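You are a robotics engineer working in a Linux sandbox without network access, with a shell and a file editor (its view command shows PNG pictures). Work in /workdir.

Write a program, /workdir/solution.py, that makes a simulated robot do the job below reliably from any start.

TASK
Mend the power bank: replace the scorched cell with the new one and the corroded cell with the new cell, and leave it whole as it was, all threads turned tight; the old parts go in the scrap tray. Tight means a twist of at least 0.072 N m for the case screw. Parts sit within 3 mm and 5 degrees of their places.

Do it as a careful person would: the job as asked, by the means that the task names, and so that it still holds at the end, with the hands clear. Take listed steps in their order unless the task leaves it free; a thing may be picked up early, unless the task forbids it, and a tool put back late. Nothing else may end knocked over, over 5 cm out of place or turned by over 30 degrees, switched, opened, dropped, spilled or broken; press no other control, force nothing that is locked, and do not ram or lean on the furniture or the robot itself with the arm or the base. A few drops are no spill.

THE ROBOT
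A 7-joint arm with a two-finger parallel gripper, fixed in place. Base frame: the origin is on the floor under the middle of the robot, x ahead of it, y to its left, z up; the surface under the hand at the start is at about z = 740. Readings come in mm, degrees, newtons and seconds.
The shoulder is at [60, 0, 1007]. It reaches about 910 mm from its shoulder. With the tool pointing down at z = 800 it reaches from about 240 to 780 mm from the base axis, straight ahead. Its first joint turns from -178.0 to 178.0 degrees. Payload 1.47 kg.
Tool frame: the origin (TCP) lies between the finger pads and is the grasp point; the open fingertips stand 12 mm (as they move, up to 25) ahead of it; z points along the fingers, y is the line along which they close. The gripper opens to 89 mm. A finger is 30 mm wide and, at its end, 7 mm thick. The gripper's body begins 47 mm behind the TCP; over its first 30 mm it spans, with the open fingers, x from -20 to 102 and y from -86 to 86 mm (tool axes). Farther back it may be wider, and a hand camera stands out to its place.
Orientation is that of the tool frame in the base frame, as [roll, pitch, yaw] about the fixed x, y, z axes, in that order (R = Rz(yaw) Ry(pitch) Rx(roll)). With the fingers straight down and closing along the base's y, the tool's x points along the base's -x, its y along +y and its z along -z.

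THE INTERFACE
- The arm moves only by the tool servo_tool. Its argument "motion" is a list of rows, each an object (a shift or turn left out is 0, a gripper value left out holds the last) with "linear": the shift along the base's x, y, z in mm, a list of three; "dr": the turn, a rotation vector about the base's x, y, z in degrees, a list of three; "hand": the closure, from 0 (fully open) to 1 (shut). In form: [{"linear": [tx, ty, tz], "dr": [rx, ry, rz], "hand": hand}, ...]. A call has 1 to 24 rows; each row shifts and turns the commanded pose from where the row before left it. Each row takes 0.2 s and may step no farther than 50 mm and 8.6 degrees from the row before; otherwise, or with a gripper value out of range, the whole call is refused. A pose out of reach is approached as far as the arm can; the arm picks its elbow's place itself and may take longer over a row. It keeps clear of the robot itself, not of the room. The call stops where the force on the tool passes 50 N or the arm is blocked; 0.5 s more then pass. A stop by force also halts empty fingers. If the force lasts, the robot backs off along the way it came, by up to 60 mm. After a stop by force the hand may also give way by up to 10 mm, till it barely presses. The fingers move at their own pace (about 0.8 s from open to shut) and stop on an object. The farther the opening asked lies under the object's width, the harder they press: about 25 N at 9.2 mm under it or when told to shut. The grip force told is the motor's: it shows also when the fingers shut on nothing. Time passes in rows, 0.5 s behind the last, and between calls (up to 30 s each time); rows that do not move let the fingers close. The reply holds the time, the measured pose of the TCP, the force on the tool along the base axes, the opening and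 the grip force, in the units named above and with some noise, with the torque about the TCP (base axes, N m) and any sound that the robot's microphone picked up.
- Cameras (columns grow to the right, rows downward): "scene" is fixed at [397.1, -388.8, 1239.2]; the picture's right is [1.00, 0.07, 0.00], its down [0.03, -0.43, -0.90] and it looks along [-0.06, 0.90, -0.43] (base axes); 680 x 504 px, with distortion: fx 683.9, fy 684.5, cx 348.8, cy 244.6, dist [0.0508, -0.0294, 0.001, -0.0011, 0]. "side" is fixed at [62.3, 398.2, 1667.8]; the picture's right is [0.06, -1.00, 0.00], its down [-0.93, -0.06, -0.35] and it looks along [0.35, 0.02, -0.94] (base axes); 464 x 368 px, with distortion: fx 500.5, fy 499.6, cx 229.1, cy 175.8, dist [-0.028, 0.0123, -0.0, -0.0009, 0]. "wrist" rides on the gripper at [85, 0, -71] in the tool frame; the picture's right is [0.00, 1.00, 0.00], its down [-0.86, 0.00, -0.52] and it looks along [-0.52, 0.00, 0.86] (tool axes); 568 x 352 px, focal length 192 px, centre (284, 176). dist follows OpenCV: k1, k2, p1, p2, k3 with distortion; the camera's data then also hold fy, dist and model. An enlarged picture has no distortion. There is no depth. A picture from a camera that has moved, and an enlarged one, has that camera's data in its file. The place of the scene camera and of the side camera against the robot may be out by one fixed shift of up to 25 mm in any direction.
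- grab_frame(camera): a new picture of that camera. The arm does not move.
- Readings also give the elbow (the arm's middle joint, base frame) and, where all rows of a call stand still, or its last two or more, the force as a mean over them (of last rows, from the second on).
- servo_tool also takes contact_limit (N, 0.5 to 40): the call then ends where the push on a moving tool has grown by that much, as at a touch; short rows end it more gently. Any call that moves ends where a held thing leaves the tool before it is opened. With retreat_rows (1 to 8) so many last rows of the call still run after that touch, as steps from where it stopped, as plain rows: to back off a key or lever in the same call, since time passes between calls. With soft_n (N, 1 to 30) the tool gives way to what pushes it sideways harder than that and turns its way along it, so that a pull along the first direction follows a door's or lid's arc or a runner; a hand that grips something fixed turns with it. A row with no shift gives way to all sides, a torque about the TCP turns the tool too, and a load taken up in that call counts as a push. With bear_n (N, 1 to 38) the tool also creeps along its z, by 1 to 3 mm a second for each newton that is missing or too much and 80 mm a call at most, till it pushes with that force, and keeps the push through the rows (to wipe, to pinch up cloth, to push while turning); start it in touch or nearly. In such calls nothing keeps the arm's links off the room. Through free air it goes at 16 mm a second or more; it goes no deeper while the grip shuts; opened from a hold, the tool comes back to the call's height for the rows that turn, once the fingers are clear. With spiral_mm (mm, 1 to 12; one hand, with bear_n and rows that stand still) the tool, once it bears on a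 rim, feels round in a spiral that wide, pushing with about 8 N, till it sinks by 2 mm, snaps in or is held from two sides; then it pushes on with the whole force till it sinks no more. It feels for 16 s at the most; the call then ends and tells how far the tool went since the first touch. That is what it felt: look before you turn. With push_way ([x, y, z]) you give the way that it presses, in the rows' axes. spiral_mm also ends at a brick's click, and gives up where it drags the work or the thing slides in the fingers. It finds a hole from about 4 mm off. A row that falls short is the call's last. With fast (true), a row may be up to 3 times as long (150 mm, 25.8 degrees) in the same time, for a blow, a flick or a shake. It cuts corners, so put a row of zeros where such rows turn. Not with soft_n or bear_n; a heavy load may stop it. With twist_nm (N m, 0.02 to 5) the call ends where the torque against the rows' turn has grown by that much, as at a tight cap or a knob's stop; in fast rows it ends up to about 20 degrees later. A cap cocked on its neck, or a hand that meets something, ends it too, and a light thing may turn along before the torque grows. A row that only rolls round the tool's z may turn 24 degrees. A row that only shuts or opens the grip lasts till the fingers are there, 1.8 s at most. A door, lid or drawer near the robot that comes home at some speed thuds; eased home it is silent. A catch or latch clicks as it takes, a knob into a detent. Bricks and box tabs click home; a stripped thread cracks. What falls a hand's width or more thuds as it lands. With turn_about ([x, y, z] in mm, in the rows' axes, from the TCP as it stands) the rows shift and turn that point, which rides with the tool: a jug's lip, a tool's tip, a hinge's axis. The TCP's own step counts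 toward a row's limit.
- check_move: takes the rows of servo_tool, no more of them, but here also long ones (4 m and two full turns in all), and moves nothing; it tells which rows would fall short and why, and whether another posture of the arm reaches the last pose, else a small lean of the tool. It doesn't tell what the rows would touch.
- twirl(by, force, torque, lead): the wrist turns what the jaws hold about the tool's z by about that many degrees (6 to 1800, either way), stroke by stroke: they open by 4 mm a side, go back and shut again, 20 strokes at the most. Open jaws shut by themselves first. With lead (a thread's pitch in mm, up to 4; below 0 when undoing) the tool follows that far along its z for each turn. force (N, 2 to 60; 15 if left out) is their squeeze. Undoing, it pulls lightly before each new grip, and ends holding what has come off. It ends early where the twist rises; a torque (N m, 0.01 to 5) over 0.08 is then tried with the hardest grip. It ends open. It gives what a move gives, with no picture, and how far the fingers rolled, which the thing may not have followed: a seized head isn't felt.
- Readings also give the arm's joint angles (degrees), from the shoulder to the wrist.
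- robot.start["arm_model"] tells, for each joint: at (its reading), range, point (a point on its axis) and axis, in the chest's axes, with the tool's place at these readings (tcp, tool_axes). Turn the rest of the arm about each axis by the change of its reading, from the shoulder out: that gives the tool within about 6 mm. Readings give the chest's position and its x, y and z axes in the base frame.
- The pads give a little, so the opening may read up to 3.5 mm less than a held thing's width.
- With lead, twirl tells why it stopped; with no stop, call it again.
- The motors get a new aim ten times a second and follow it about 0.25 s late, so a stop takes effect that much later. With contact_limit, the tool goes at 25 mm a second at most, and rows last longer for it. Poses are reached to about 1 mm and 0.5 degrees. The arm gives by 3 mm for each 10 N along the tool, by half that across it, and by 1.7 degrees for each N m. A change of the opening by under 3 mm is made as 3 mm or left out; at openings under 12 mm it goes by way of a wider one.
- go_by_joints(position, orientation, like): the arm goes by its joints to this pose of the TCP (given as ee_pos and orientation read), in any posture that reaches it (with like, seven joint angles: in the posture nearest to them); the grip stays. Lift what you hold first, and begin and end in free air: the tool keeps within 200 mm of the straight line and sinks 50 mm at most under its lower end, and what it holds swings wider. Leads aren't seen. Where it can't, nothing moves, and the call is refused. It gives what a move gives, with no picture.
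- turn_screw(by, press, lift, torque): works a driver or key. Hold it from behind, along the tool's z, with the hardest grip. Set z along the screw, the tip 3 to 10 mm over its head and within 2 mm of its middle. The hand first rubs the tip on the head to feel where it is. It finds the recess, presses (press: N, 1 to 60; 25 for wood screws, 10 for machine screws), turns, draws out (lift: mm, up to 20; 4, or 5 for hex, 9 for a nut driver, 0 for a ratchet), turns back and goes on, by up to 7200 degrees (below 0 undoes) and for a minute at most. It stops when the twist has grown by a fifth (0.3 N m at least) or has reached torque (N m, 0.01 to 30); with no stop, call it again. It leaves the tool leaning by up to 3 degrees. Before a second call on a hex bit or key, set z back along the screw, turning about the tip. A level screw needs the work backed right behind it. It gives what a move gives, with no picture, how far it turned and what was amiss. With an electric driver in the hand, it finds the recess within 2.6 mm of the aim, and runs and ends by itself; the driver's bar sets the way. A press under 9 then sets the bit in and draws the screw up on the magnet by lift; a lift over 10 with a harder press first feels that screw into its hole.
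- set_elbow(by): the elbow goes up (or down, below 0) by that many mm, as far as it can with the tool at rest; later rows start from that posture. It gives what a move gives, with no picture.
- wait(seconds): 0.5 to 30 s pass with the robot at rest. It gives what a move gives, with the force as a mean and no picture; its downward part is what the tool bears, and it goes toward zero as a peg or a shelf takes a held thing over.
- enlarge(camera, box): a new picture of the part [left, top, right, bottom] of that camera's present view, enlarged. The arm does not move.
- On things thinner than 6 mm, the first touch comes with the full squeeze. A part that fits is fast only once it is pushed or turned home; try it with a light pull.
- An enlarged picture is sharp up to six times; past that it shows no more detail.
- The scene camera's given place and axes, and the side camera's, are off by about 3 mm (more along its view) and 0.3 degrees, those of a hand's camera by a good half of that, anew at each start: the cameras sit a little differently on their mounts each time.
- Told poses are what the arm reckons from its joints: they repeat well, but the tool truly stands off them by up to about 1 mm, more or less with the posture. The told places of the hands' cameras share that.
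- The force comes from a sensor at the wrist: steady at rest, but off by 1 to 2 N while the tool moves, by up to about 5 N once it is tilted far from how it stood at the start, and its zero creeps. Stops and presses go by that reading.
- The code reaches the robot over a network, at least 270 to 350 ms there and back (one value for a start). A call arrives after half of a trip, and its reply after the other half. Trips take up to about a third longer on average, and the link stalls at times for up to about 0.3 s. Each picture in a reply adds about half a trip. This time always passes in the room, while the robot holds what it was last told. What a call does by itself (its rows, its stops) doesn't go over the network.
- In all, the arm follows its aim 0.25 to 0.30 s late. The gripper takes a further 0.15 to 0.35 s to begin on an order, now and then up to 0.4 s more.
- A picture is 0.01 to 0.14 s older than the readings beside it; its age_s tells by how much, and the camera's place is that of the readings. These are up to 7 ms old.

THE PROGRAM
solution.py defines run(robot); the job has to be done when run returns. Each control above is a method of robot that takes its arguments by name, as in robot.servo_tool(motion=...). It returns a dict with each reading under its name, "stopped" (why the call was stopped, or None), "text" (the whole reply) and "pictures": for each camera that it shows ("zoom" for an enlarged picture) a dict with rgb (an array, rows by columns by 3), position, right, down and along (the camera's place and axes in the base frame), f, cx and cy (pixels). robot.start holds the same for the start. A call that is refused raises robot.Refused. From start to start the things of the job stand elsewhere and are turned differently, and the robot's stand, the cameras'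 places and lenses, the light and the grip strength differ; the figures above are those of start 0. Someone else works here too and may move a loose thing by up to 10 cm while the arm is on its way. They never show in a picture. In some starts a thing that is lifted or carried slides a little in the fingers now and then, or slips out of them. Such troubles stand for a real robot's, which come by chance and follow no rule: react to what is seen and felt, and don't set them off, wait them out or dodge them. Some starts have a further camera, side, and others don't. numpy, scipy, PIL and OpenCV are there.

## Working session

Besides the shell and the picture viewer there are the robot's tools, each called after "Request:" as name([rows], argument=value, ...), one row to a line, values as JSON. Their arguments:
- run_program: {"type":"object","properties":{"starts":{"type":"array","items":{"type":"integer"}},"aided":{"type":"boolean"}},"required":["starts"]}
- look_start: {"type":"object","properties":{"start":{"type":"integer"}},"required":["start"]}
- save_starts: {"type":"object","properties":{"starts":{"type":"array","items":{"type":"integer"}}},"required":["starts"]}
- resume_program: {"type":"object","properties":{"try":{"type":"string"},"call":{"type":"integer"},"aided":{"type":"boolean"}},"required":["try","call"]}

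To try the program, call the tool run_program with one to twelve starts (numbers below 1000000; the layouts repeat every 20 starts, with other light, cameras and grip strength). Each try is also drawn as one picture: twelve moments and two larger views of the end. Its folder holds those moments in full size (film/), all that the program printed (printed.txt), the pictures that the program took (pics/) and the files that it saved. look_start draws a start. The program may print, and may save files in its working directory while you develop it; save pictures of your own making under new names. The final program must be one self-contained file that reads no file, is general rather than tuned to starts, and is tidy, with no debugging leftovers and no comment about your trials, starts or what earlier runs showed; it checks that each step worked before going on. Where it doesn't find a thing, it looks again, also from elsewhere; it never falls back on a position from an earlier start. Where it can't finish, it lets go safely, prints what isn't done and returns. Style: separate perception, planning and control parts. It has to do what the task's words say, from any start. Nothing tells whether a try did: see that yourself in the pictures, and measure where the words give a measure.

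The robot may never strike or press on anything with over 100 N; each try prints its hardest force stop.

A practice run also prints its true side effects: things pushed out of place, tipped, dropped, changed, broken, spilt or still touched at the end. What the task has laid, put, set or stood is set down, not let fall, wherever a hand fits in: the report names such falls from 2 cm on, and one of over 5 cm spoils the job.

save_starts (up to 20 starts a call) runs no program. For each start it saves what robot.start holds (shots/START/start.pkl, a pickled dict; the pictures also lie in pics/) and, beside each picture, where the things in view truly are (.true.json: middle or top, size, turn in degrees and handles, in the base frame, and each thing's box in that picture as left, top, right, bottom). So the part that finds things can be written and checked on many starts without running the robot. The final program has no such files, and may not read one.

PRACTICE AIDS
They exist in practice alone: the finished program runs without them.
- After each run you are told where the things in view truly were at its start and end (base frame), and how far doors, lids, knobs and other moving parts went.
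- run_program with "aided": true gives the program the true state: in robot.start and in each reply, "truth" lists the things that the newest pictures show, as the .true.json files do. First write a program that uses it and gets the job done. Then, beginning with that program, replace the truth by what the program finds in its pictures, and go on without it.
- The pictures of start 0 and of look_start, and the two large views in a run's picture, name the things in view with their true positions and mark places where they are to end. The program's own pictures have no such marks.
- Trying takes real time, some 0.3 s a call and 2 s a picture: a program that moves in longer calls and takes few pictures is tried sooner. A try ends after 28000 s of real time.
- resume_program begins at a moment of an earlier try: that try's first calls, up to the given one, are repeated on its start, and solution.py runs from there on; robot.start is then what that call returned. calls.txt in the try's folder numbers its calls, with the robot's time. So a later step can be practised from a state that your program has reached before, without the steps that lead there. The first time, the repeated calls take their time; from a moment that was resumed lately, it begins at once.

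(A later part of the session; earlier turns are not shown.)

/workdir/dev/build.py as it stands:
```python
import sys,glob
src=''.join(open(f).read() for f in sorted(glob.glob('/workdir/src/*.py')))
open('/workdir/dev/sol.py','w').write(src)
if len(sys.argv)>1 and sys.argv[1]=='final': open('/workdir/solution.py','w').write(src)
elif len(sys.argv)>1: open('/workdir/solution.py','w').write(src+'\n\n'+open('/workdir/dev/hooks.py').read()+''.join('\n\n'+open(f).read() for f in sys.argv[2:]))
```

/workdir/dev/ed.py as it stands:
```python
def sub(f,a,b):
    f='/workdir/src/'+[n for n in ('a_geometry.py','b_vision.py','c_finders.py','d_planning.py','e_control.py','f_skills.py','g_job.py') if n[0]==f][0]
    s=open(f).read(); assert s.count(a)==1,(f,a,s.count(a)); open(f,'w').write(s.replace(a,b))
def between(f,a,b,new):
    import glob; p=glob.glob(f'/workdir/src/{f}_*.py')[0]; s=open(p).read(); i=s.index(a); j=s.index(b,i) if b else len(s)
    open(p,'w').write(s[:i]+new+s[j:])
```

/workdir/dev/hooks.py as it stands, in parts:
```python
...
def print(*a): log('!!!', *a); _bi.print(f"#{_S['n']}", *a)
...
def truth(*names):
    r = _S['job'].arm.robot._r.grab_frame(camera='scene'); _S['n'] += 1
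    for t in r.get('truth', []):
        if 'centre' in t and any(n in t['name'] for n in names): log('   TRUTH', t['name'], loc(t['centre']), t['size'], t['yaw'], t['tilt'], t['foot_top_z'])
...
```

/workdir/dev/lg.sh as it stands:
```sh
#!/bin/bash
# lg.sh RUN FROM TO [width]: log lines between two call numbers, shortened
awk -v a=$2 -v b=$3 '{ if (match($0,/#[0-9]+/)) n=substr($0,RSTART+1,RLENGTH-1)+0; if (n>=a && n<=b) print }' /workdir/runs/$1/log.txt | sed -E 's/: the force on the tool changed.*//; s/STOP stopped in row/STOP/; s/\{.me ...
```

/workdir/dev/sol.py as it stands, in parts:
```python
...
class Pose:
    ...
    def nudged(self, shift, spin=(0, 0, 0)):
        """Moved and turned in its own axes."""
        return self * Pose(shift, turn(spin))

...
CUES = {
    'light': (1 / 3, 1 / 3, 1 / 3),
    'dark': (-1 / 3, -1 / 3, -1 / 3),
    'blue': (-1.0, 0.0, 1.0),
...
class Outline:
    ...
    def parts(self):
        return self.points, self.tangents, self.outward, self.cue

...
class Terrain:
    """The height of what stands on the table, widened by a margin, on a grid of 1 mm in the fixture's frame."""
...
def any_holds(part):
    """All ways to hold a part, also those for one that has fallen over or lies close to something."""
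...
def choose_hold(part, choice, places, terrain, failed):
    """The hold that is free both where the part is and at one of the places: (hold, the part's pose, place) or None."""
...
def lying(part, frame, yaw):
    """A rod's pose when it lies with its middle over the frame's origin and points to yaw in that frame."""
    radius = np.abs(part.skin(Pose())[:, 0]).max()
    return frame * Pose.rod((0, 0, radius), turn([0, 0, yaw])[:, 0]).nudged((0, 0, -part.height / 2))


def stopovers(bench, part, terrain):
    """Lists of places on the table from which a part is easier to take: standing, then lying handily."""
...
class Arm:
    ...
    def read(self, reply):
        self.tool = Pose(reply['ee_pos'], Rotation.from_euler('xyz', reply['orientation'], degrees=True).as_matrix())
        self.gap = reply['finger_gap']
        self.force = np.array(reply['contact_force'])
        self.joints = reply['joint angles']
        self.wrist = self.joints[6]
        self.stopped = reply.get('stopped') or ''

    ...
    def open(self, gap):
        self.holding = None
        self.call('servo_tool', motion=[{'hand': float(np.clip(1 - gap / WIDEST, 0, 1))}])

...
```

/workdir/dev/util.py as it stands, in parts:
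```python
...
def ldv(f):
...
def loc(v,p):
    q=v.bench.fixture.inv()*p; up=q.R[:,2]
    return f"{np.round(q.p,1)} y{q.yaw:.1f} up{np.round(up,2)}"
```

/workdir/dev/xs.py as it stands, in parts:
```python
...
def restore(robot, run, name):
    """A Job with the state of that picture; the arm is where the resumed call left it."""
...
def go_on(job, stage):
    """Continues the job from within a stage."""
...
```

```bash
cd /workdir && cat /tmp/bash_jobs.1000/60545b4fc52c/stdout; grep close tmp/h_before.txt | cut -c1-140 | head -80
```

```text
050_start123 new cell 40 wide  [(0.73, [35, -45, 16])] 1.2s
050_start123 new cell 44    close [0.79] 0.98 ([34, -46, 9], [-1.0, -0.0, -0.0]) 2.3s
050_start123 new cell 48    close [-0.0] 0.56 None 1.2s
050_start123 new cell 52 wide  [(0.82, [33, -46, 15])] 1.3s
050_start123 new cell 60 wide  [(-0.03, [-2, -4, 52]), (-0.03, [-77, -81, 104])] 0.7s
050_start123 new cell 64 wide  [(0.57, [36, -45, 16])] 1.0s
050_start123 new cell 68    close [0.77] 0.98 ([34, -46, 9], [-1.0, 0.0, 0.0]) 2.4s
256 tmp/h_before.txt
035_start50 scorched cell 16    close [0.98] 0.87 ([-255, 146, 12], [-0.51, -0.86, -0.01]) 2.5s
038_start60 scorched cell 33    close [0.99] 0.89 ([-134, -5, 8], [-0.76, 0.65, 0.01]) 2.4s
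038_start60 scorched cell 42    close [0.95] 0.94 ([-115, -50, 8], [0.5, -0.86, -0.01]) 2.1s
038_start60 scorched cell 51    close [0.96] 0.93 ([-115, -49, 8], [0.5, -0.86, -0.01]) 2.3s
038_start60 scorched cell 69    close [0.95] 0.95 ([-115, -50, 8], [0.5, -0.86, -0.0]) 2.5s
038_start60 new cell 99    close [0.78] 0.99 ([73, -43, 33], [0.0, -0.0, 1.0]) 1.8s
038_start60 corroded cell 113    close [0.9] 0.98 ([-65, -67, 8], [0.0, 1.0, 0.01]) 2.3s
038_start60 corroded cell 149    close [0.9] 0.98 ([-65, -67, 8], [0.0, 1.0, 0.0]) 2.3s
038_start60 new cell 179    close [-0.88] 0.26 None 1.0s
038_start60 new cell 183    close [0.54] 0.96 ([182, -42, 33], [0.44, -0.07, 0.9]) 1.7s
038_start61 scorched cell 25    close [0.95] 0.96 ([-20, -48, 26], [0.01, 0.79, 0.61]) 2.2s
038_start61 scorched cell 41    close [0.98] 0.91 ([-313, -83, 8], [0.54, 0.84, -0.0]) 2.1s
038_start61 new cell 54    close [0.98] 0.97 ([93, -55, 9], [-0.88, -0.47, 0.0]) 1.7s
038_start61 new cell 64    close [0.91] 0.98 ([5, -100, 9], [1.0, -0.01, -0.0]) 1.7s
038_start61 new cell 73    close [0.83] 0.99 ([5, -98, 33], [0.0, 0.0, 1.0]) 1.8s
038_start61 corroded cell 86    close [0.91] 0.99 ([22, -68, 9], [-0.01, 1.0, 0.0]) 2.2s
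038_start61 new cell 99    close [0.82] 0.98 ([36, -56, 33], [0.0, 0.0, 1.0]) 2.2s
038_start63 scorched cell 25    close [0.04] 0.39 None 1.6s
038_start63 scorched cell 29    close [0.89] 0.93 ([-179, -7, 33], [0.0, 0.0, 1.0]) 2.1s
038_start63 new cell 43    close [0.82] 0.98 ([23, -52, 33], [-0.0, -0.0, 1.0]) 2.4s
038_start63 corroded cell 58    close [0.81] 0.89 ([-90, -45, 9], [0.91, -0.41, 0.01]) 2.1s
038_start63 new cell 124    close [0.92] 1.0 ([213, -35, 62], [0.0, -0.0, 1.0]) 2.1s
038_start65 scorched cell 34    close [0.8] 0.97 ([-59, -66, 9], [0.01, -1.0, -0.0]) 1.8s
038_start65 new cell 100    close [0.83] 0.96 ([119, -40, 33], [-0.0, -0.0, 1.0]) 1.8s
038_start65 corroded cell 114    close [0.97] 0.97 ([-130, -28, 33], [0.0, 0.0, 1.0]) 2.4s
038_start65 new cell 128    close [0.94] 0.99 ([210, -36, 63], [0.0, 0.0, 1.0]) 1.8s
038_start65 new cell 139    close [0.0] 0.92 None 1.5s
038_start65 new cell 148    close [-0.38] 0.27 None 1.6s
038_start66 scorched cell 34    close [0.96] 0.96 ([-176, -33, 35], [0.0, -0.0, -1.0]) 2.0s
038_start66 new cell 44    close [0.94] 0.97 ([155, 11, 9], [-0.29, 0.96, -0.0]) 1.9s
038_start66 new cell 54    close [0.91] 0.92 ([-83, -94, 9], [1.0, -0.0, -0.0]) 1.7s
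038_start66 corroded cell 76    close [0.06] 0.51 None 1.9s
038_start66 new cell 99    close [0.73] 0.99 ([83, -75, 9], [0.4, -0.92, -0.0]) 1.7s
038_start67 scorched cell 34    close [0.91] 0.96 ([-25, -69, 9], [0.0, 1.0, 0.0]) 2.0s
038_start67 scorched cell 45    close [0.98] 0.92 ([4, -93, 8], [0.59, 0.8, 0.01]) 2.8s
038_start67 new cell 58    close [0.81] 0.99 ([92, -43, 32], [0.0, -0.0, 1.0]) 1.9s
038_start67 corroded cell 72    close [0.33] 0.97 None 2.0s
038_start67 corroded cell 76    close [-0.19] 0.51 None 2.0s
038_start67 corroded cell 80    close [-0.82] 0.27 None 0.9s
038_start67 corroded cell 88    close [-0.15] 0.41 None 1.0s
038_start67 corroded cell 96    close [-0.14] 0.26 None 1.5s
038_start70 scorched cell 25    close [0.03] 0.42 None 1.5s
038_start70 scorched cell 29    close [0.9] 0.99 ([-146, -3, 33], [-0.0, -0.0, 1.0]) 2.1s
038_start70 new cell 43    close [1.0] 0.93 ([164, -64, 9], [0.71, -0.7, 0.0]) 1.8s
038_start70 new cell 53    close [1.0] 0.94 ([420, -11, 8], [0.71, -0.71, -0.0]) 1.7s
038_start70 new cell 71    close [0.91] 0.97 ([335, -105, 9], [-1.0, 0.0, 0.0]) 1.8s
038_start70 corroded cell 111    close [0.81] 0.96 ([-258, 118, 36], [0.0, -0.0, 1.0]) 2.1s
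038_start70 new cell 121    close [0.84] 0.99 ([144, -43, 33], [-0.0, -0.0, 1.0]) 1.9s
038_start71 scorched cell 34    close [0.32] 1.0 None 2.1s
038_start71 new cell 48    close [0.91] 0.99 ([144, -43, 8], [1.0, -0.03, 0.0]) 1.8s
038_start71 new cell 58    close [0.99] 0.96 ([414, -13, 8], [0.71, -0.7, 0.0]) 2.0s
038_start71 new cell 76    close [0.9] 0.98 ([339, -109, 9], [-1.0, 0.0, 0.0]) 2.1s
038_start71 new cell 85    close [0.83] 1.0 ([382, -72, 33], [-0.0, 0.0, 1.0]) 1.8s
038_start71 corroded cell 108    close [0.65] 0.62 None 2.5s
038_start71 new cell 174    close [0.44] 0.63 None 1.4s
042_start73 scorched cell 25    close [0.94] 0.99 ([-169, -26, 33], [-0.0, -0.0, 1.0]) 2.8s
042_start73 new cell 39    close [0.95] 1.0 ([198, -33, 63], [0.0, 0.0, 1.0]) 2.3s
042_start74 corroded cell 96    close [0.32] 0.63 None 2.0s
042_start74 corroded cell 100    close [0.19] 0.67 None 2.3s
042_start74 corroded cell 112    close [0.95] 0.96 ([-55, -82, 9], [0.23, 0.97, -0.0]) 2.1s
042_start75 scorched cell 33    close [0.97] 0.97 ([-192, 66, 33], [0.0, 0.0, 1.0]) 2.0s
042_start75 new cell 43    close [0.78] 0.99 ([72, -46, 33], [0.0, -0.0, 1.0]) 1.8s
042_start75 new cell 63    close [0.98] 0.98 ([225, -32, 39], [-1.0, -0.03, -0.01]) 2.0s
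042_start75 new cell 73    close [-0.01] 0.99 None 1.5s
042_start76 scorched cell 25    close [0.29] 0.92 None 1.9s
042_start76 corroded cell 45    close [-0.07] 0.29 None 1.8s
042_start76 corroded cell 49    close [0.33] 0.98 None 1.6s
042_start77 scorched cell 25    close [0.96] 0.95 ([-120, -45, 9], [-0.99, -0.13, -0.01]) 1.9s
042_start77 new cell 38    close [0.43] 0.61 None 1.5s
042_start78 new cell 31    close [0.83] 0.99 ([144, -36, 33], [0.0, 0.0, 1.0]) 1.9s
042_start78 new cell 49    close [0.83] 0.99 ([105, -49, 33], [0.0, 0.0, 1.0]) 1.9s
042_start79 scorched cell 25    close [-0.22] 0.1 None 1.1s
042_start79 scorched cell 29    close [0.3] 0.96 None 1.9s
042_start79 new cell 43    close [0.84] 0.99 ([136, -39, 33], [-0.0, -0.0, 1.0]) 1.7s
042_start81 new cell 29    close [0.96] 0.95 ([41, -67, 9], [0.94, -0.33, -0.0]) 1.9s
042_start81 new cell 39    close [0.83] 0.97 ([21, -113, 33], [-0.0, 0.0, 1.0]) 1.8s
042_start81 corroded cell 52    close [0.35] 0.97 None 2.1s
042_start81 new cell 66    close [0.99] 0.95 ([49, -87, 9], [0.64, -0.77, 0.0]) 1.8s
042_start86 scorched cell 25    close [0.99] 0.9 ([-211, -46, 11], [-0.96, -0.29, -0.01]) 1.8s
042_start86 corroded cell 39    close [0.36] 0.96 None 2.5s
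```

```bash
cd /workdir && cat dev/xs.py dev/x11.py; bash dev/lg.sh 050_start123 235 262 170 | grep -v "circle<" | head -60; grep -n "pic v0\(39\|40\|43\|44\|47\)" runs/050_start123/log.txt
```

```text
def _cook(o):
    if isinstance(o, list): return [_cook(q) for q in o]
    if isinstance(o, tuple) and o and isinstance(o[0], str):
        if o[0] == 'Pose': return Pose(o[1], o[2])
        if o[0] == 'Box': return Box(_cook(o[1]), o[2], o[3])
        c = globals()[o[0]]; x = c.__new__(c); x.__dict__.update({k: _cook(v) for k, v in o[1].items()})
        if o[0] != 'Bench':
            x.__dict__.setdefault('rested', x.pose); x.__dict__.setdefault('hunted', None)
            if x.__dict__.get('colour') in ('brown', 'teal'): x.colour = 'dull'
        return x
    return o
def scene(job, p, zoom=6, cam='scene'):
    robot = job.arm.robot
    pic = robot.grab_frame(camera=cam)['pictures'][cam]; v = _S.get(cam) or View(pic, told_camera(pic)); _S[cam] = v
    c = v.project(np.array(p)); h = v.size / 2 / zoom; c = np.clip(c, h, v.size - h)
    pic = robot.enlarge(camera=cam, box=[*(c - h).tolist(), *(c + h).tolist()])['pictures']['zoom']; z = View(pic, told_camera(pic))
    cv2.imwrite(z.name + '_scene.jpg', z.raw[:, :, ::-1].astype('uint8'))
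def restore(robot, run, name):
    """A Job with the state of that picture; the arm is where the resumed call left it."""
    robot.start = dict(robot.start, **robot._r.wait(seconds=0.5)); job = Job(robot)
    robot.start['pictures'] = {'scene': 0, 'wrist': 0}
    d = _pickle.load(open(f'/workdir/runs/{run}/v{name:03d}.pkl', 'rb'))
    b = job.bench = _S['bench'] = _cook(d['bench']); b.table = _pickle.load(open(f'/workdir/runs/{run}/table.pkl', 'rb'))
    s = job.scout = Scout.__new__(Scout); s.arm, s.eyes, s.bench = job.arm, Eyes(job.arm), b
    s.eyes.errors, s.eyes.mount, s.eyes.white = d['eyes']
    job.carrier = Carrier(s); job.carrier.held = _cook(d['held']); job.kinds = d['kinds']
    job.cover, job.board = b.parts[:2]; job.cells = b.parts[2:7]; job.spares = b.parts[7:9]; job.driver = b.parts[9]
    job.screws = Screws(job.carrier, job.cover, job.driver)
    if job.carrier.held: job.arm.holding = job.arm.gap
    return job
def _which(robot, table):
    """The entry of table whose key (x, y) is the tool's place."""
    p = np.array(robot._r.wait(seconds=0.5)['ee_pos'])
    return table[min(table, key=lambda k: length(p[:2] - k))]
def go_on(job, stage):
    """Continues the job from within a stage."""
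    c, kinds = job.carrier, job.kinds
    def scrap(kind):
        old = job.cells[kinds.index(kind)]; old.colour = 'dull'; c.scrap(old, job.scrapped); job.scrapped.append(old)
    def mount(kind): c.mount(job.spares.pop(0), SOCKETS[kinds.index(kind)], SOCKET_FLOOR)
    steps = [('undo', job.screws.undo), ('parkcover', lambda: c.park(job.cover)), ('parkboard', lambda: c.park(job.board)),
             ('scrap1', lambda: scrap('scorched')), ('mount1', lambda: mount('scorched')),
             ('scrap2', lambda: (setattr(job.cells[kinds.index('corroded')], 'name', 'corroded cell'), scrap('corroded'))), ('mount2', lambda: mount('corroded')),
             ('cells', lambda: job.scout.look_at_cells(lambda kinds: all(kind == 'good' for kind in kinds))),
             ('board', lambda: c.mount(job.board, 0, POST_TOP)), ('cover', lambda: c.mount(job.cover, 0, DECK)),
             ('doup', lambda: [job.screws.by_hand(x, -1, THREAD) for x in SCREWS]), ('drive', lambda: job.screws.with_driver(list(SCREWS), 1)), ('check', job.check)]
    names = [n for n, _ in steps]; first, _, last = stage.partition('-'); k = names.index(first)
    if k > 3: job.scrapped.append(job.cells[kinds.index('scorched')])
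    if k > 4: job.spares.pop(0)
    if k > 5: job.scrapped.append(job.cells[kinds.index('corroded')])
    job.steps = steps[k:names.index(last or first) + 1]
    job.mend()
_holds0 = holds
def holds(part): return _holds0(part)[5:]
def _run0(robot):
    job = restore(robot, '050_start121', 63)
    truth('screw')
    go_on(job, 'drive-check')
    truth('screw')
#235 537s rise<let_go<mount [38.82 -50.87 146.1] y-180.0 t[0. -0.2] F [-0.5 -0.1 0.] Tz 0.0 g 27.9 0.1 
 > spots [(0.74, [33.0, -47.0, 8.0])]
 > spots [(0.79, [35.0, -44.0, 16.0])]
 > fallen None [0.6, 0.65, 0.4, 0.33]
 fit find_resting<hunt<mount ['v048', 'v049', 'v050', 'v051'] x [0.58 0.36 0. -0. 0. -0.] share 0.14
 > find_resting None
 > spots [(0.0, [282.0, -24.0, 32.0])]
 > fallen None [0.26, 0.29, 0.36, 0.52]
290:  #227 pic v039 sight<take<pick f 855
303:  #237 pic v040 circle<suspects<hunt f 192
310:  #244 pic v043 circle<suspects<hunt f 192
313:  #246 pic v044 circle<hunt<mount f 777
320:  #253 pic v047 circle<hunt<mount f 1149
```

```bash
cd /workdir && sed -n 288,304p runs/050_start123/log.txt | cut -c1-200; sed -n 228,240p runs/050_start123/calls.txt | cut -c1-160; python3 - <<'EOF'
import sys; sys.path.insert(0,'/workdir/dev')
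from util import *
v=ldv('/workdir/runs/050_start123/v040.pkl')
for p in v.bench.parts: print(p.name, loc(v,p.pose), p.lost)
EOF
```

```text
  > choose_hold [('hold', array([-0., -0., 68.]), 0), '[219.56 -29.01   3.99] y-0.1 t[0. 0.]', '[-21.64  -0.52  10.01] y0.0 t[0. 0.]']
#226 519s go<take<pick [218.98 -29.44 108.4 ] y-180.0 t[ 0.1 -0.2] F [-0.6  0.1  0.1] T [-0.021, -0.078, 0.01] g 27.5 0.0 q7 -128 q [-2, 8, -4]  
  #227 pic v039 sight<take<pick f 855
  fit find_resting<sight<take ['v039'] x [ 0.52  0.1   0.   -0.    0.    0.  ] share 1.00
  > find_resting [219.86 -28.57   3.99] y-0.1 t[-0.  0.]
#228 521s take<pick<mount [219.55 -28.45 108.5 ] y-180.0 t[ 0.1 -0.2] F [-0.4  0.   0.2] T [-0.0, -0.057, 0.0] g 27.5 0.2 q7 -128 q [-2, 8, -5]  
#229 524s reach<take<pick [219.69 -28.45  74.8 ] y-180.0 t[ 0.1 -0.2] F [-0.4  0.1  0.2] T [-0.014, -0.042, 0.0] g 27.5 0.0 q7 -128 q [-2, 7, -5]  
#230 525s reach<take<pick [220.05 -28.24  71.5 ] y-180.0 t[ 0.1 -0.2] F [-0.4  0.1  0.2] T [-0.007, -0.049, 0.0] g 27.5 0.0 q7 -128 q [-2, 7, -5]  
#231 527s open<shut<grasp [220.12 -28.17  71.6 ] y-180.0 t[ 0.1 -0.2] F [-0.4  0.3  0.3] T [-0.043, -0.056, 0.01] g 16.0 27.9 q7 -128 q [-2, 7, -5]  
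#232 529s rise<take<pick [219.77 -28.52  79.  ] y-180.0 t[ 0.1 -0.2] F [-0.6  0.  -0.3] T [-0.007, -0.078, 0.0] g 16.0 28.1 q7 -128 q [-2, 8, -5]  
#233 533s mount<replace [ 38.82 -50.87 109.6 ] y-180.0 t[ 0.  -0.2] F [-0.6 -0.1  0.2] T [0.014, -0.071, 0.0] g 0.0 22.5 q7 -113 q [6, 14, -4] STOP stopped in row 17: the held thing left the tool; the
!!! The new cell: it slipped out of the fingers.
#234 535s open<let_go<mount [ 38.75 -50.8  109.8 ] y-180.0 t[ 0.1 -0.2] F [-0.4 -0.1  0. ] T [0.028, -0.057, 0.0] g 27.9 0.0 q7 -113 q [6, 14, -4]  
#235 537s rise<let_go<mount [ 38.82 -50.87 146.1 ] y-180.0 t[ 0.  -0.2] F [-0.5 -0.1  0. ] T [-0.0, -0.071, 0.0] g 27.9 0.1 q7 -114 q [5, 14, -2]  
#236 539s go<circle<suspects [ -6.37 -51.23 160.4 ] y-180.0 t[ 0.  -0.3] F [-0.4 -0.1 -0.1] T [0.021, -0.064, 0.0] g 88.8 0.1 q7 -110 q [8, 17, -1]  
  #237 pic v040 circle<suspects<hunt f 192
#238 545s go<circle<suspects [ 25.43 -82.37 160.1 ] y-10.8 t[-0.1  0. ] F [-0.7 -0.1  0.2] T [0.007, -0.092, 0.01] g 88.8 0.0 q7 75 q [8, 12, 0]  
228 521.0 s servo_tool
229 523.9 s servo_tool
230 525.2 s servo_tool
231 526.9 s servo_tool
232 528.6 s servo_tool
233 533.2 s servo_tool
234 534.7 s servo_tool
235 536.8 s servo_tool
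236 538.7 s servo_tool
237 539.1 s grab_frame
238 545.1 s servo_tool
239 548.6 s servo_tool
240 549.0 s grab_frame
cover [-269.7  -98.5    0.8] y0.1 up[0. 0. 1.] False
board [ 27.2 -79.6   1.5] y1.2 up[ 0.   -0.01  1.  ] False
cell [-42.4   0.2  10. ] y-0.0 up[0. 0. 1.] False
scorched cell [-292.9   17.8   10. ] y-102.6 up[ 0.21  0.98 -0.  ] False
cell [ 0.   0.2 10. ] y-0.0 up[0. 0. 1.] False
cell [21.2  0.2 10. ] y-0.0 up[0. 0. 1.] False
cell [42.4  0.2 10. ] y-0.0 up[0. 0. 1.] False
new cell [ 38.6 -50.6  42. ] y0.0 up[ 0. -0.  1.] True
new cell [279.6 -29.1   4. ] y-0.1 up[0. 0. 1.] False
screwdriver [249.6  26.9   4. ] y89.9 up[0. 0. 1.] False
```

```bash
cd /workdir && cat > dev/x12.py <<'EOF'
def _run0(robot):
    job = restore(robot, '050_start123', 40)
    go_on(job, 'mount1-cells')
    truth('cell')
EOF
python3 dev/build.py dev dev/xs.py dev/x12.py
```

```text
(no output)
```

Request:
resume_program(try="050_start123", call=235)

```text
start 123: the program ran to its end; ended at 987 s after 177 calls; force stops 0; side effects: none; picture: runs/054_start123/film.png
truly, at the start (base frame, mm): lower case middle [520.0, 223.0, 789.0], turned -45.0 degrees; circuit board middle [520.0, 223.0, 824.0], turned -45.0 degrees; top cover middle [520.0, 223.0, 808.0], turned -45.0 degrees; cell middle [655.0, 47.0, 776.0], turned -45.0 degrees; cell middle [698.0, 5.0, 776.0], turned -45.0 degrees; case screw middle [478.0, 265.0, 833.0], turned -45.0 degrees; case screw middle [562.0, 181.0, 833.0], turned -45.0 degrees; scrap tray top [361.0, 444.0, 742.0], turned -57.0 degrees; stubby screwdriver middle [719.0, 72.0, 792.0], turned -3.0 degrees
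truly, at the end (base frame, mm): lower case middle [519.0, 222.0, 789.0], turned -45.0 degrees; circuit board middle [471.0, 135.0, 748.0], turned -50.0 degrees; top cover middle [259.0, 343.0, 768.0], turned -45.0 degrees; cell middle [489.0, 252.0, 782.0], turned -45.0 degrees; cell middle [511.0, 166.0, 748.0], turned -135.0 degrees; cell middle [519.0, 223.0, 782.0], turned -45.0 degrees; cell middle [698.0, 5.0, 776.0], turned -45.0 degrees; cell middle [549.0, 193.0, 782.0], turned -45.0 degrees; case screw middle [218.0, 385.0, 793.0], turned -166.0 degrees; case screw middle [301.0, 301.0, 793.0], turned -161.0 degrees; scorched cell middle [352.0, 459.0, 750.0], turned -57.0 degrees; corroded cell middle [534.0, 208.0, 782.0], turned -45.0 degrees; scrap tray top [361.0, 444.0, 742.0], turned -57.0 degrees; stubby screwdriver middle [719.0, 72.0, 792.0], turned -3.0 degrees; scrap tray middle [361.0, 444.0, 755.0], turned -57.0 degrees; leaflet middle [735.0, 413.0, 873.0], turned -35.0 degrees
#20 The new cell: there is no way to grip it.
#42 The new cell: there is no way to grip it.
#63 The new cell: there is no way to grip it.
#85 The new cell: there is no way to grip it.
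#107 The new cell: there is no way to grip it.
#128 The new cell: there is no way to grip it.
#150 The new cell: there is no way to grip it.
#172 The new cell: there is no way to grip it.
#173 Stopped: the new cell could not be handled. Not done: mount1, scrap2, mount2, cells.
```

```bash
cd /workdir && python3 dev/build.py; cat > tmp/t54.py <<'EOF'
import sys,time; sys.path.insert(0,'/workdir/dev')
from util import *; import sol; from sol import *
v=ldv('/workdir/runs/050_start123/v044.pkl'); b=v.bench
cell=b.parts[7]; b.parts[1].pose=b.fixture.nudged((200,-120,0))
for y in (-41.9,-43,-44,-46,-48,-52,-56):
    row=[]
    for x in (-60,-30,0,34,70):
        for yaw in (0,180):
            cell.pose=cell.hunted=lying(cell,b.fixture.nudged((x,y,0)),yaw)
            T=Terrain(b,cell)
            plan=next(filter(None,(choose_hold(cell,any_holds(cell),stops,T,[]) for stops in stopovers(b,cell,T))),None)
            row.append('-' if not plan else f'{plan[0].width:.0f}/{(plan[1]*plan[0].tool).tilt:.0f}')
    print(y,row,flush=True)
EOF
python3 tmp/t54.py
```

```text
-41.9 ['-', '-', '65/0', '65/0', '65/0', '65/0', '65/0', '65/0', '65/0', '65/0']
-43 ['-', '-', '65/0', '65/0', '65/0', '65/0', '65/0', '65/0', '65/0', '65/0']
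-44 ['-', '-', '65/0', '65/0', '65/0', '65/0', '65/0', '65/0', '65/0', '65/0']
-46 ['65/60', '65/60', '65/0', '65/0', '65/0', '65/0', '65/0', '65/0', '65/0', '65/0']
-48 ['65/15', '65/15', '65/0', '65/0', '65/0', '65/0', '65/0', '65/0', '65/0', '65/0']
-52 ['65/15', '65/15', '65/0', '65/0', '65/0', '65/0', '65/0', '65/0', '65/0', '65/0']
-56 ['65/15', '65/15', '65/0', '65/0', '65/0', '65/0', '65/0', '65/0', '65/0', '65/0']
```

```bash
cd /workdir && python3 dev/build.py && awk 'length>120 {print FILENAME": "FNR}' src/*.py; python3 - <<'EOF'
import ast,re,collections
src=open('/workdir/dev/sol.py').read(); t=ast.parse(src)
loads=collections.Counter()
for n in ast.walk(t):
    if isinstance(n,ast.Name) and isinstance(n.ctx,ast.Load): loads[n.id]+=1
    if isinstance(n,ast.Attribute) and isinstance(n.ctx,ast.Load): loads[n.attr]+=1
defs=[]
for n in ast.walk(t):
    if isinstance(n,(ast.FunctionDef,ast.ClassDef)): defs.append(n.name)
    if isinstance(n,ast.Name) and isinstance(n.ctx,ast.Store): defs.append(n.id)
    if isinstance(n,ast.Attribute) and isinstance(n.ctx,ast.Store): defs.append(n.attr)
    if isinstance(n,ast.alias): defs.append(n.asname or n.name)
print('unused:',sorted({d for d in defs if not loads[d] and not d.startswith('__')}))
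# unused locals / args
for f in ast.walk(t):
    if isinstance(f,ast.FunctionDef):
        ld={n.id for n in ast.walk(f) if isinstance(n,ast.Name) and isinstance(n.ctx,ast.Load)}
        st={n.id for n in ast.walk(f) if isinstance(n,ast.Name) and isinstance(n.ctx,ast.Store)}|{a.arg for a in f.args.args}
        u=st-ld-{'_','self'}
        if u: print(f.name,f.lineno,u)
print(re.findall(r'#[^=\n]+\n',src))
for c in ['blue','navy','brown','red','dull','green','teal','yellow','black','dark','light','any']: print(c,src.count(f"'{c}'"),end='; ')
EOF
```

```text
unused: ['_', 'run']
patches 717 {'eye'}
outline 770 {'eye'}
looks_right 866 {'boxes', 'pose', 'view'}
['# Geometry\n', '# The robot.\n', '# The power bank, in a frame on the table under its middle: x along it, y away from the robot.\n', '# The loose parts, each in a frame at the middle of its underside.\n', '# The holder and the tray, each in a frame on the table under its middle.\n', '# Perception: pictures, outlines and the two ways of matching them\n', '# Perception: the bench\n', "# sigma of what a thing's support does not let change\n", '# Perception: the loose parts\n', '# Planning: reach and routes\n', '# Planning: holds and places\n', '# the last stretch to a hold, along the fingers\n', '# Control: the arm and its camera\n', '# TCP height at which the hand is over everything on the table\n', '# height at which the empty hand passes over the parts and the screwdriver\n', '# Control: looking for things\n', '# Control: moving parts\n', '# Control: the screws\n', '# The job\n']
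blue 5; navy 3; brown 2; red 4; dull 4; green 5; teal 2; yellow 8; black 3; dark 7; light 1; any 10; 
```

```bash
cd /workdir && python3 - <<'EOF'
import sys; sys.path.insert(0,'/workdir/dev')
from ed import *
sub('b',"""    'light': (1 / 3, 1 / 3, 1 / 3),\n""","")
EOF
python3 dev/build.py final && python3 -c "import solution" && cmp solution.py dev/sol.py && cp -r src src_055 && cat dev/audit.py
```

```text
import sys,re,glob,collections
import numpy as np
for d in sorted(glob.glob(f'/workdir/runs/{sys.argv[1]}_*'),key=lambda d:int(d.split('start')[1])):
    L=open(d+'/log.txt').read().split('\n'); sh=collections.defaultdict(list)
    for l in L:
        m=re.match(r"  fit (\w+)<(\w+)?<?(\w+)?.*share ([\d.]+)",l)
        if m: sh[m[1]+('.'+m[3] if m[1]=='find_resting' and m[3] else '')].append(float(m[4]))
    F=[(np.linalg.norm([float(x) for x in m[2].split()]),m[1]) for l in L if (m:=re.match(r'(#\d+ \d+s \S*).* F \[([^\]]*)\]',l))]
    print(d.split('/')[-1], 'spirals',[l.split()[0] for l in L if ' spiral<' in l], 'drives',[m[1] for l in L if (m:=re.search(r"'turned': ([-\d.]+)",l))], 'h',[round(float(l.split()[-1]),1) for l in L if '> height' in l],
          'F %.0f %s'%(max(F)[0],max(F)[1].split()[0]), 'low',{k.replace('find_',''):min(v) for k,v in sh.items() if min(v)<0.85 and k not in('find_tray',)}, 'oor',sum('out of reach' in l for l in L),'heard',[l.split()[0]+l.split("'heard':")[1][:20] for l in L if "'heard'" in l], [l[:60] for l in L if l.startswith('!!!')] or '')
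```

Request:
run_program(starts=[136,137,138,139,140,141,142,143,128,129,130,131])

```text
start 136: the program ran to its end; ended at 985 s after 424 calls; force stops 0; side effects: none; picture: runs/055_start136/film.png
truly, at the start (base frame, mm): lower case middle [484.0, 258.0, 789.0], turned -45.0 degrees; circuit board middle [484.0, 258.0, 824.0], turned -45.0 degrees; top cover middle [484.0, 258.0, 808.0], turned -45.0 degrees; cell middle [620.0, 83.0, 776.0], turned -45.0 degrees; cell middle [663.0, 40.0, 776.0], turned -45.0 degrees; case screw middle [442.0, 300.0, 833.0], turned -45.0 degrees; case screw middle [526.0, 216.0, 833.0], turned -45.0 degrees; scrap tray top [302.0, 343.0, 742.0], turned -51.0 degrees; scrap tray middle [302.0, 343.0, 755.0], turned -51.0 degrees
truly, at the end (base frame, mm): lower case middle [485.0, 258.0, 789.0], turned -45.0 degrees; circuit board middle [484.0, 258.0, 824.0], turned -45.0 degrees; top cover middle [485.0, 258.0, 808.0], turned -45.0 degrees; cell middle [470.0, 273.0, 782.0], turned -45.0 degrees; cell middle [500.0, 243.0, 782.0], turned -45.0 degrees; case screw middle [443.0, 300.0, 833.0], turned 165.0 degrees; case screw middle [527.0, 216.0, 833.0], turned 166.0 degrees; scorched cell middle [289.0, 359.0, 774.0], turned -45.0 degrees; corroded cell middle [317.0, 325.0, 774.0], turned -45.0 degrees; scrap tray top [302.0, 343.0, 742.0], turned -51.0 degrees; scrap tray middle [302.0, 343.0, 755.0], turned -51.0 degrees; stubby screwdriver middle [685.0, 106.0, 792.0], turned 35.0 degrees; leaflet middle [683.0, 391.0, 873.0], turned -55.0 degrees

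start 137: the program ran to its end; ended at 1000 s after 426 calls; force stops 0; side effects: none; picture: runs/055_start137/film.png
truly, at the start (base frame, mm): lower case middle [378.0, 364.0, 789.0], turned -45.0 degrees; circuit board middle [378.0, 364.0, 824.0], turned -45.0 degrees; top cover middle [378.0, 364.0, 808.0], turned -45.0 degrees; cell middle [514.0, 189.0, 776.0], turned -45.0 degrees; cell middle [557.0, 146.0, 776.0], turned -45.0 degrees; case screw middle [336.0, 406.0, 833.0], turned -45.0 degrees; case screw middle [420.0, 322.0, 833.0], turned -45.0 degrees; scrap tray top [204.0, 578.0, 742.0], turned -77.0 degrees; stubby screwdriver middle [578.0, 214.0, 792.0], turned -3.0 degrees
truly, at the end (base frame, mm): lower case middle [379.0, 364.0, 789.0], turned -45.0 degrees; circuit board middle [379.0, 364.0, 824.0], turned -45.0 degrees; top cover middle [380.0, 364.0, 808.0], turned -45.0 degrees; cell middle [364.0, 379.0, 782.0], turned -45.0 degrees; cell middle [394.0, 349.0, 782.0], turned -45.0 degrees; case screw middle [337.0, 406.0, 833.0], turned 163.0 degrees; case screw middle [421.0, 322.0, 833.0], turned 163.0 degrees; scorched cell middle [197.0, 597.0, 774.0], turned -45.0 degrees; corroded cell middle [208.0, 554.0, 774.0], turned -45.0 degrees; scrap tray top [204.0, 578.0, 742.0], turned -77.0 degrees; stubby screwdriver middle [575.0, 211.0, 792.0], turned 32.0 degrees; leaflet middle [514.0, 591.0, 873.0], turned -37.0 degrees; scrap tray middle [204.0, 578.0, 755.0], turned -77.0 degrees

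start 138: the program ran to its end; ended at 979 s after 429 calls; force stops 0; side effects: none; picture: runs/055_start138/film.png
truly, at the start (base frame, mm): lower case middle [414.0, 329.0, 789.0], turned -45.0 degrees; circuit board middle [414.0, 329.0, 824.0], turned -45.0 degrees; top cover middle [414.0, 329.0, 808.0], turned -45.0 degrees; cell middle [549.0, 153.0, 776.0], turned -45.0 degrees; cell middle [592.0, 111.0, 776.0], turned -45.0 degrees; case screw middle [372.0, 371.0, 833.0], turned -45.0 degrees; case screw middle [456.0, 287.0, 833.0], turned -45.0 degrees; scrap tray top [303.0, 520.0, 742.0], turned -51.0 degrees; scrap tray middle [303.0, 520.0, 755.0], turned -51.0 degrees
truly, at the end (base frame, mm): lower case middle [414.0, 329.0, 789.0], turned -45.0 degrees; circuit board middle [414.0, 329.0, 824.0], turned -45.0 degrees; top cover middle [415.0, 329.0, 808.0], turned -45.0 degrees; cell middle [399.0, 344.0, 782.0], turned -45.0 degrees; cell middle [429.0, 314.0, 782.0], turned -45.0 degrees; case screw middle [372.0, 371.0, 833.0], turned 166.0 degrees; case screw middle [456.0, 286.0, 833.0], turned 152.0 degrees; scorched cell middle [285.0, 539.0, 774.0], turned -45.0 degrees; corroded cell middle [317.0, 504.0, 774.0], turned -45.0 degrees; scrap tray top [303.0, 521.0, 742.0], turned -51.0 degrees; stubby screwdriver middle [614.0, 178.0, 792.0], turned -19.0 degrees; leaflet middle [580.0, 503.0, 873.0], turned -47.0 degrees; scrap tray middle [303.0, 521.0, 755.0], turned -51.0 degrees

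start 139: the program ran to its end; ended at 987 s after 428 calls; force stops 0; side effects: none; picture: runs/055_start139/film.png
truly, at the start (base frame, mm): lower case middle [414.0, 258.0, 789.0], turned -45.0 degrees; circuit board middle [414.0, 258.0, 824.0], turned -45.0 degrees; top cover middle [414.0, 258.0, 808.0], turned -45.0 degrees; cell middle [549.0, 83.0, 776.0], turned -45.0 degrees; cell middle [592.0, 40.0, 776.0], turned -45.0 degrees; case screw middle [372.0, 300.0, 833.0], turned -45.0 degrees; case screw middle [456.0, 216.0, 833.0], turned -45.0 degrees; scrap tray top [249.0, 417.0, 742.0], turned -65.0 degrees; stubby screwdriver middle [613.0, 108.0, 792.0], turned -3.0 degrees; scrap tray middle [249.0, 417.0, 755.0], turned -65.0 degrees
truly, at the end (base frame, mm): lower case middle [414.0, 258.0, 789.0], turned -45.0 degrees; circuit board middle [414.0, 258.0, 824.0], turned -45.0 degrees; top cover middle [414.0, 257.0, 808.0], turned -45.0 degrees; cell middle [399.0, 273.0, 782.0], turned -45.0 degrees; cell middle [429.0, 243.0, 782.0], turned -37.0 degrees; case screw middle [372.0, 300.0, 833.0], turned 170.0 degrees; case screw middle [456.0, 216.0, 833.0], turned 164.0 degrees; scorched cell middle [240.0, 433.0, 774.0], turned -45.0 degrees; corroded cell middle [260.0, 393.0, 774.0], turned -45.0 degrees; scrap tray top [249.0, 417.0, 742.0], turned -65.0 degrees; stubby screwdriver middle [611.0, 103.0, 792.0], turned 53.0 degrees; scrap tray middle [249.0, 417.0, 755.0], turned -65.0 degrees; leaflet middle [649.0, 459.0, 873.0], turned -64.0 degrees

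start 140: the program ran to its end; ended at 1039 s after 432 calls; force stops 0; side effects: none; picture: runs/055_start140/film.png
truly, at the start (base frame, mm): lower case middle [378.0, 364.0, 789.0], turned -45.0 degrees; top cover middle [378.0, 364.0, 808.0], turned -45.0 degrees; cell middle [514.0, 189.0, 776.0], turned -45.0 degrees; cell middle [557.0, 146.0, 776.0], turned -45.0 degrees; case screw middle [336.0, 406.0, 833.0], turned -45.0 degrees; case screw middle [420.0, 322.0, 833.0], turned -45.0 degrees; scrap tray top [215.0, 542.0, 742.0], turned -50.0 degrees; scrap tray middle [215.0, 542.0, 755.0], turned -50.0 degrees
truly, at the end (base frame, mm): lower case middle [379.0, 365.0, 789.0], turned -45.0 degrees; circuit board middle [379.0, 365.0, 824.0], turned -45.0 degrees; top cover middle [379.0, 364.0, 808.0], turned -45.0 degrees; cell middle [364.0, 380.0, 782.0], turned -45.0 degrees; cell middle [393.0, 349.0, 782.0], turned -46.0 degrees; case screw middle [337.0, 407.0, 833.0], turned 166.0 degrees; case screw middle [421.0, 322.0, 833.0], turned 151.0 degrees; scorched cell middle [196.0, 564.0, 774.0], turned -45.0 degrees; corroded cell middle [229.0, 525.0, 774.0], turned -45.0 degrees; scrap tray top [215.0, 542.0, 742.0], turned -50.0 degrees; stubby screwdriver middle [579.0, 212.0, 792.0], turned 41.0 degrees; scrap tray middle [215.0, 542.0, 755.0], turned -50.0 degrees; leaflet middle [504.0, 634.0, 873.0], turned -46.0 degrees

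start 141: the program ran to its end; ended at 995 s after 433 calls; force stops 0; side effects: none; picture: runs/055_start141/film.png
truly, at the start (base frame, mm): lower case middle [555.0, 329.0, 789.0], turned -45.0 degrees; circuit board middle [555.0, 329.0, 824.0], turned -45.0 degrees; top cover middle [555.0, 329.0, 808.0], turned -45.0 degrees; cell middle [691.0, 153.0, 776.0], turned -45.0 degrees; cell middle [733.0, 111.0, 776.0], turned -45.0 degrees; case screw middle [597.0, 287.0, 833.0], turned -45.0 degrees; scrap tray top [437.0, 504.0, 742.0], turned -78.0 degrees
truly, at the end (base frame, mm): lower case middle [555.0, 329.0, 789.0], turned -45.0 degrees; circuit board middle [555.0, 329.0, 824.0], turned -45.0 degrees; top cover middle [555.0, 328.0, 808.0], turned -45.0 degrees; cell middle [540.0, 345.0, 782.0], turned -45.0 degrees; cell middle [570.0, 314.0, 782.0], turned -46.0 degrees; case screw middle [513.0, 371.0, 833.0], turned 173.0 degrees; case screw middle [597.0, 287.0, 833.0], turned 170.0 degrees; scorched cell middle [430.0, 529.0, 774.0], turned -45.0 degrees; corroded cell middle [439.0, 486.0, 774.0], turned -45.0 degrees; scrap tray top [437.0, 504.0, 742.0], turned -78.0 degrees; stubby screwdriver middle [754.0, 176.0, 792.0], turned 51.0 degrees; scrap tray middle [437.0, 504.0, 755.0], turned -78.0 degrees; leaflet middle [797.0, 518.0, 873.0], turned -52.0 degrees

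start 142: the program ran to its end; ended at 1012 s after 432 calls; force stops 0; side effects: none; picture: runs/055_start142/film.png
truly, at the start (base frame, mm): lower case middle [378.0, 293.0, 789.0], turned -45.0 degrees; circuit board middle [378.0, 293.0, 824.0], turned -45.0 degrees; top cover middle [378.0, 293.0, 808.0], turned -45.0 degrees; cell middle [514.0, 118.0, 776.0], turned -45.0 degrees; cell middle [557.0, 76.0, 776.0], turned -45.0 degrees; case screw middle [336.0, 335.0, 833.0], turned -45.0 degrees; case screw middle [420.0, 251.0, 833.0], turned -45.0 degrees; scrap tray top [246.0, 516.0, 742.0], turned -57.0 degrees; scrap tray middle [246.0, 516.0, 755.0], turned -57.0 degrees
truly, at the end (base frame, mm): lower case middle [379.0, 293.0, 789.0], turned -45.0 degrees; circuit board middle [379.0, 293.0, 824.0], turned -45.0 degrees; top cover middle [379.0, 293.0, 808.0], turned -45.0 degrees; cell middle [364.0, 308.0, 782.0], turned -45.0 degrees; cell middle [394.0, 278.0, 782.0], turned -45.0 degrees; case screw middle [337.0, 336.0, 833.0], turned 172.0 degrees; case screw middle [421.0, 251.0, 833.0], turned 160.0 degrees; scorched cell middle [233.0, 536.0, 774.0], turned -45.0 degrees; corroded cell middle [257.0, 499.0, 774.0], turned -45.0 degrees; scrap tray top [246.0, 516.0, 742.0], turned -57.0 degrees; stubby screwdriver middle [579.0, 142.0, 792.0], turned 57.0 degrees; scrap tray middle [246.0, 516.0, 755.0], turned -57.0 degrees; leaflet middle [606.0, 507.0, 873.0], turned -25.0 degrees

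start 143: the program ran to its end; ended at 967 s after 425 calls; force stops 0; side effects: none; picture: runs/055_start143/film.png
truly, at the start (base frame, mm): lower case middle [520.0, 223.0, 789.0], turned -45.0 degrees; top cover middle [520.0, 223.0, 808.0], turned -45.0 degrees; cell middle [655.0, 47.0, 776.0], turned -45.0 degrees; cell middle [698.0, 5.0, 776.0], turned -45.0 degrees; case screw middle [478.0, 265.0, 833.0], turned -45.0 degrees; case screw middle [562.0, 181.0, 833.0], turned -45.0 degrees; scrap tray top [361.0, 444.0, 742.0], turned -57.0 degrees; scrap tray middle [361.0, 444.0, 755.0], turned -57.0 degrees; leaflet middle [735.0, 413.0, 873.0], turned -35.0 degrees
truly, at the end (base frame, mm): lower case middle [520.0, 223.0, 789.0], turned -45.0 degrees; circuit board middle [521.0, 223.0, 824.0], turned -45.0 degrees; top cover middle [521.0, 223.0, 808.0], turned -45.0 degrees; cell middle [505.0, 238.0, 782.0], turned -45.0 degrees; cell middle [536.0, 208.0, 782.0], turned -45.0 degrees; case screw middle [478.0, 265.0, 833.0], turned 171.0 degrees; case screw middle [562.0, 181.0, 833.0], turned 164.0 degrees; scorched cell middle [350.0, 462.0, 774.0], turned -57.0 degrees; corroded cell middle [374.0, 425.0, 774.0], turned -45.0 degrees; scrap tray top [361.0, 444.0, 742.0], turned -57.0 degrees; stubby screwdriver middle [720.0, 72.0, 792.0], turned 4.0 degrees; scrap tray middle [361.0, 444.0, 755.0], turned -57.0 degrees; leaflet middle [735.0, 413.0, 873.0], turned -35.0 degrees

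start 128: the program ran to its end; ended at 1017 s after 431 calls; force stops 0; side effects: none; picture: runs/055_start128/film.png
truly, at the start (base frame, mm): lower case middle [520.0, 223.0, 789.0], turned -45.0 degrees; circuit board middle [520.0, 223.0, 824.0], turned -45.0 degrees; top cover middle [520.0, 223.0, 808.0], turned -45.0 degrees; cell middle [655.0, 47.0, 776.0], turned -45.0 degrees; cell middle [698.0, 5.0, 776.0], turned -45.0 degrees; case screw middle [478.0, 265.0, 833.0], turned -45.0 degrees; case screw middle [562.0, 181.0, 833.0], turned -45.0 degrees; scrap tray top [358.0, 298.0, 742.0], turned -69.0 degrees; stubby screwdriver middle [719.0, 72.0, 792.0], turned -3.0 degrees
truly, at the end (base frame, mm): lower case middle [520.0, 223.0, 789.0], turned -45.0 degrees; circuit board middle [521.0, 222.0, 824.0], turned -45.0 degrees; top cover middle [521.0, 222.0, 808.0], turned -45.0 degrees; cell middle [505.0, 238.0, 782.0], turned -45.0 degrees; cell middle [535.0, 207.0, 782.0], turned -45.0 degrees; case screw middle [478.0, 265.0, 833.0], turned 166.0 degrees; case screw middle [562.0, 180.0, 833.0], turned 168.0 degrees; scorched cell middle [349.0, 318.0, 774.0], turned -45.0 degrees; corroded cell middle [365.0, 276.0, 774.0], turned -45.0 degrees; scrap tray top [358.0, 298.0, 742.0], turned -69.0 degrees; scrap tray middle [358.0, 298.0, 755.0], turned -69.0 degrees; stubby screwdriver middle [721.0, 71.0, 792.0], turned 2.0 degrees; leaflet middle [789.0, 385.0, 873.0], turned -41.0 degrees

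start 129: the program ran to its end; ended at 1045 s after 442 calls; force stops 0; side effects: none; picture: runs/055_start129/film.png
truly, at the start (base frame, mm): lower case middle [378.0, 293.0, 789.0], turned -45.0 degrees; circuit board middle [378.0, 293.0, 824.0], turned -45.0 degrees; top cover middle [378.0, 293.0, 808.0], turned -45.0 degrees; cell middle [514.0, 118.0, 776.0], turned -45.0 degrees; cell middle [557.0, 76.0, 776.0], turned -45.0 degrees; case screw middle [336.0, 335.0, 833.0], turned -45.0 degrees; case screw middle [420.0, 251.0, 833.0], turned -45.0 degrees; scrap tray top [171.0, 437.0, 742.0], turned -54.0 degrees; scrap tray middle [171.0, 437.0, 755.0], turned -54.0 degrees; leaflet middle [575.0, 559.0, 873.0], turned -61.0 degrees; stubby screwdriver middle [578.0, 143.0, 792.0], turned -3.0 degrees
truly, at the end (base frame, mm): lower case middle [379.0, 293.0, 789.0], turned -45.0 degrees; circuit board middle [379.0, 293.0, 824.0], turned -45.0 degrees; top cover middle [380.0, 293.0, 808.0], turned -45.0 degrees; cell middle [365.0, 308.0, 782.0], turned -45.0 degrees; cell middle [394.0, 278.0, 782.0], turned -45.0 degrees; case screw middle [337.0, 335.0, 833.0], turned 168.0 degrees; case screw middle [421.0, 251.0, 833.0], turned 153.0 degrees; scorched cell middle [154.0, 462.0, 774.0], turned -45.0 degrees; corroded cell middle [185.0, 420.0, 774.0], turned -45.0 degrees; scrap tray top [171.0, 437.0, 742.0], turned -54.0 degrees; stubby screwdriver middle [577.0, 138.0, 792.0], turned 50.0 degrees; scrap tray middle [171.0, 437.0, 755.0], turned -54.0 degrees; leaflet middle [575.0, 559.0, 873.0], turned -61.0 degrees

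start 130: the program ran to its end; ended at 1075 s after 458 calls; force stops 0; side effects: none; picture: runs/055_start130/film.png
truly, at the start (base frame, mm): lower case middle [414.0, 399.0, 789.0], turned -45.0 degrees; circuit board middle [414.0, 399.0, 824.0], turned -45.0 degrees; top cover middle [414.0, 399.0, 808.0], turned -45.0 degrees; cell middle [549.0, 224.0, 776.0], turned -45.0 degrees; cell middle [592.0, 182.0, 776.0], turned -45.0 degrees; case screw middle [372.0, 442.0, 833.0], turned -45.0 degrees; case screw middle [456.0, 357.0, 833.0], turned -45.0 degrees; scrap tray top [331.0, 709.0, 742.0], turned -76.0 degrees; stubby screwdriver middle [613.0, 249.0, 792.0], turned -3.0 degrees
truly, at the end (base frame, mm): lower case middle [414.0, 400.0, 789.0], turned -45.0 degrees; circuit board middle [414.0, 401.0, 824.0], turned -45.0 degrees; top cover middle [414.0, 401.0, 808.0], turned -45.0 degrees; cell middle [399.0, 415.0, 782.0], turned -45.0 degrees; cell middle [429.0, 385.0, 782.0], turned -45.0 degrees; case screw middle [372.0, 442.0, 833.0], turned 165.0 degrees; case screw middle [456.0, 358.0, 833.0], turned 162.0 degrees; scorched cell middle [318.0, 668.0, 774.0], turned -135.0 degrees; corroded cell middle [314.0, 707.0, 774.0], turned 105.0 degrees; scrap tray top [331.0, 709.0, 742.0], turned -76.0 degrees; stubby screwdriver middle [615.0, 248.0, 792.0], turned -18.0 degrees; leaflet middle [641.0, 562.0, 873.0], turned -48.0 degrees; scrap tray middle [331.0, 709.0, 755.0], turned -76.0 degrees

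start 131: the program ran to its end; ended at 980 s after 419 calls; force stops 0; side effects: none; picture: runs/055_start131/film.png
truly, at the start (base frame, mm): lower case middle [378.0, 293.0, 789.0], turned -45.0 degrees; circuit board middle [378.0, 293.0, 824.0], turned -45.0 degrees; top cover middle [378.0, 293.0, 808.0], turned -45.0 degrees; cell middle [514.0, 118.0, 776.0], turned -45.0 degrees; cell middle [556.0, 76.0, 776.0], turned -45.0 degrees; case screw middle [336.0, 336.0, 833.0], turned -45.0 degrees; case screw middle [420.0, 251.0, 833.0], turned -45.0 degrees; scrap tray top [282.0, 452.0, 742.0], turned -11.0 degrees; leaflet middle [589.0, 459.0, 873.0], turned -37.0 degrees; scrap tray middle [282.0, 452.0, 755.0], turned -11.0 degrees; stubby screwdriver middle [578.0, 143.0, 792.0], turned -3.0 degrees
truly, at the end (base frame, mm): lower case middle [379.0, 293.0, 789.0], turned -45.0 degrees; circuit board middle [379.0, 294.0, 824.0], turned -45.0 degrees; top cover middle [380.0, 293.0, 808.0], turned -45.0 degrees; cell middle [364.0, 308.0, 782.0], turned -45.0 degrees; cell middle [394.0, 278.0, 782.0], turned -45.0 degrees; case screw middle [337.0, 336.0, 833.0], turned 175.0 degrees; case screw middle [421.0, 251.0, 833.0], turned 165.0 degrees; scorched cell middle [259.0, 458.0, 774.0], turned -45.0 degrees; corroded cell middle [302.0, 449.0, 774.0], turned -45.0 degrees; scrap tray top [282.0, 452.0, 742.0], turned -11.0 degrees; scrap tray middle [282.0, 452.0, 755.0], turned -11.0 degrees; stubby screwdriver middle [576.0, 137.0, 792.0], turned 54.0 degrees; leaflet middle [589.0, 459.0, 873.0], turned -37.0 degrees
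```

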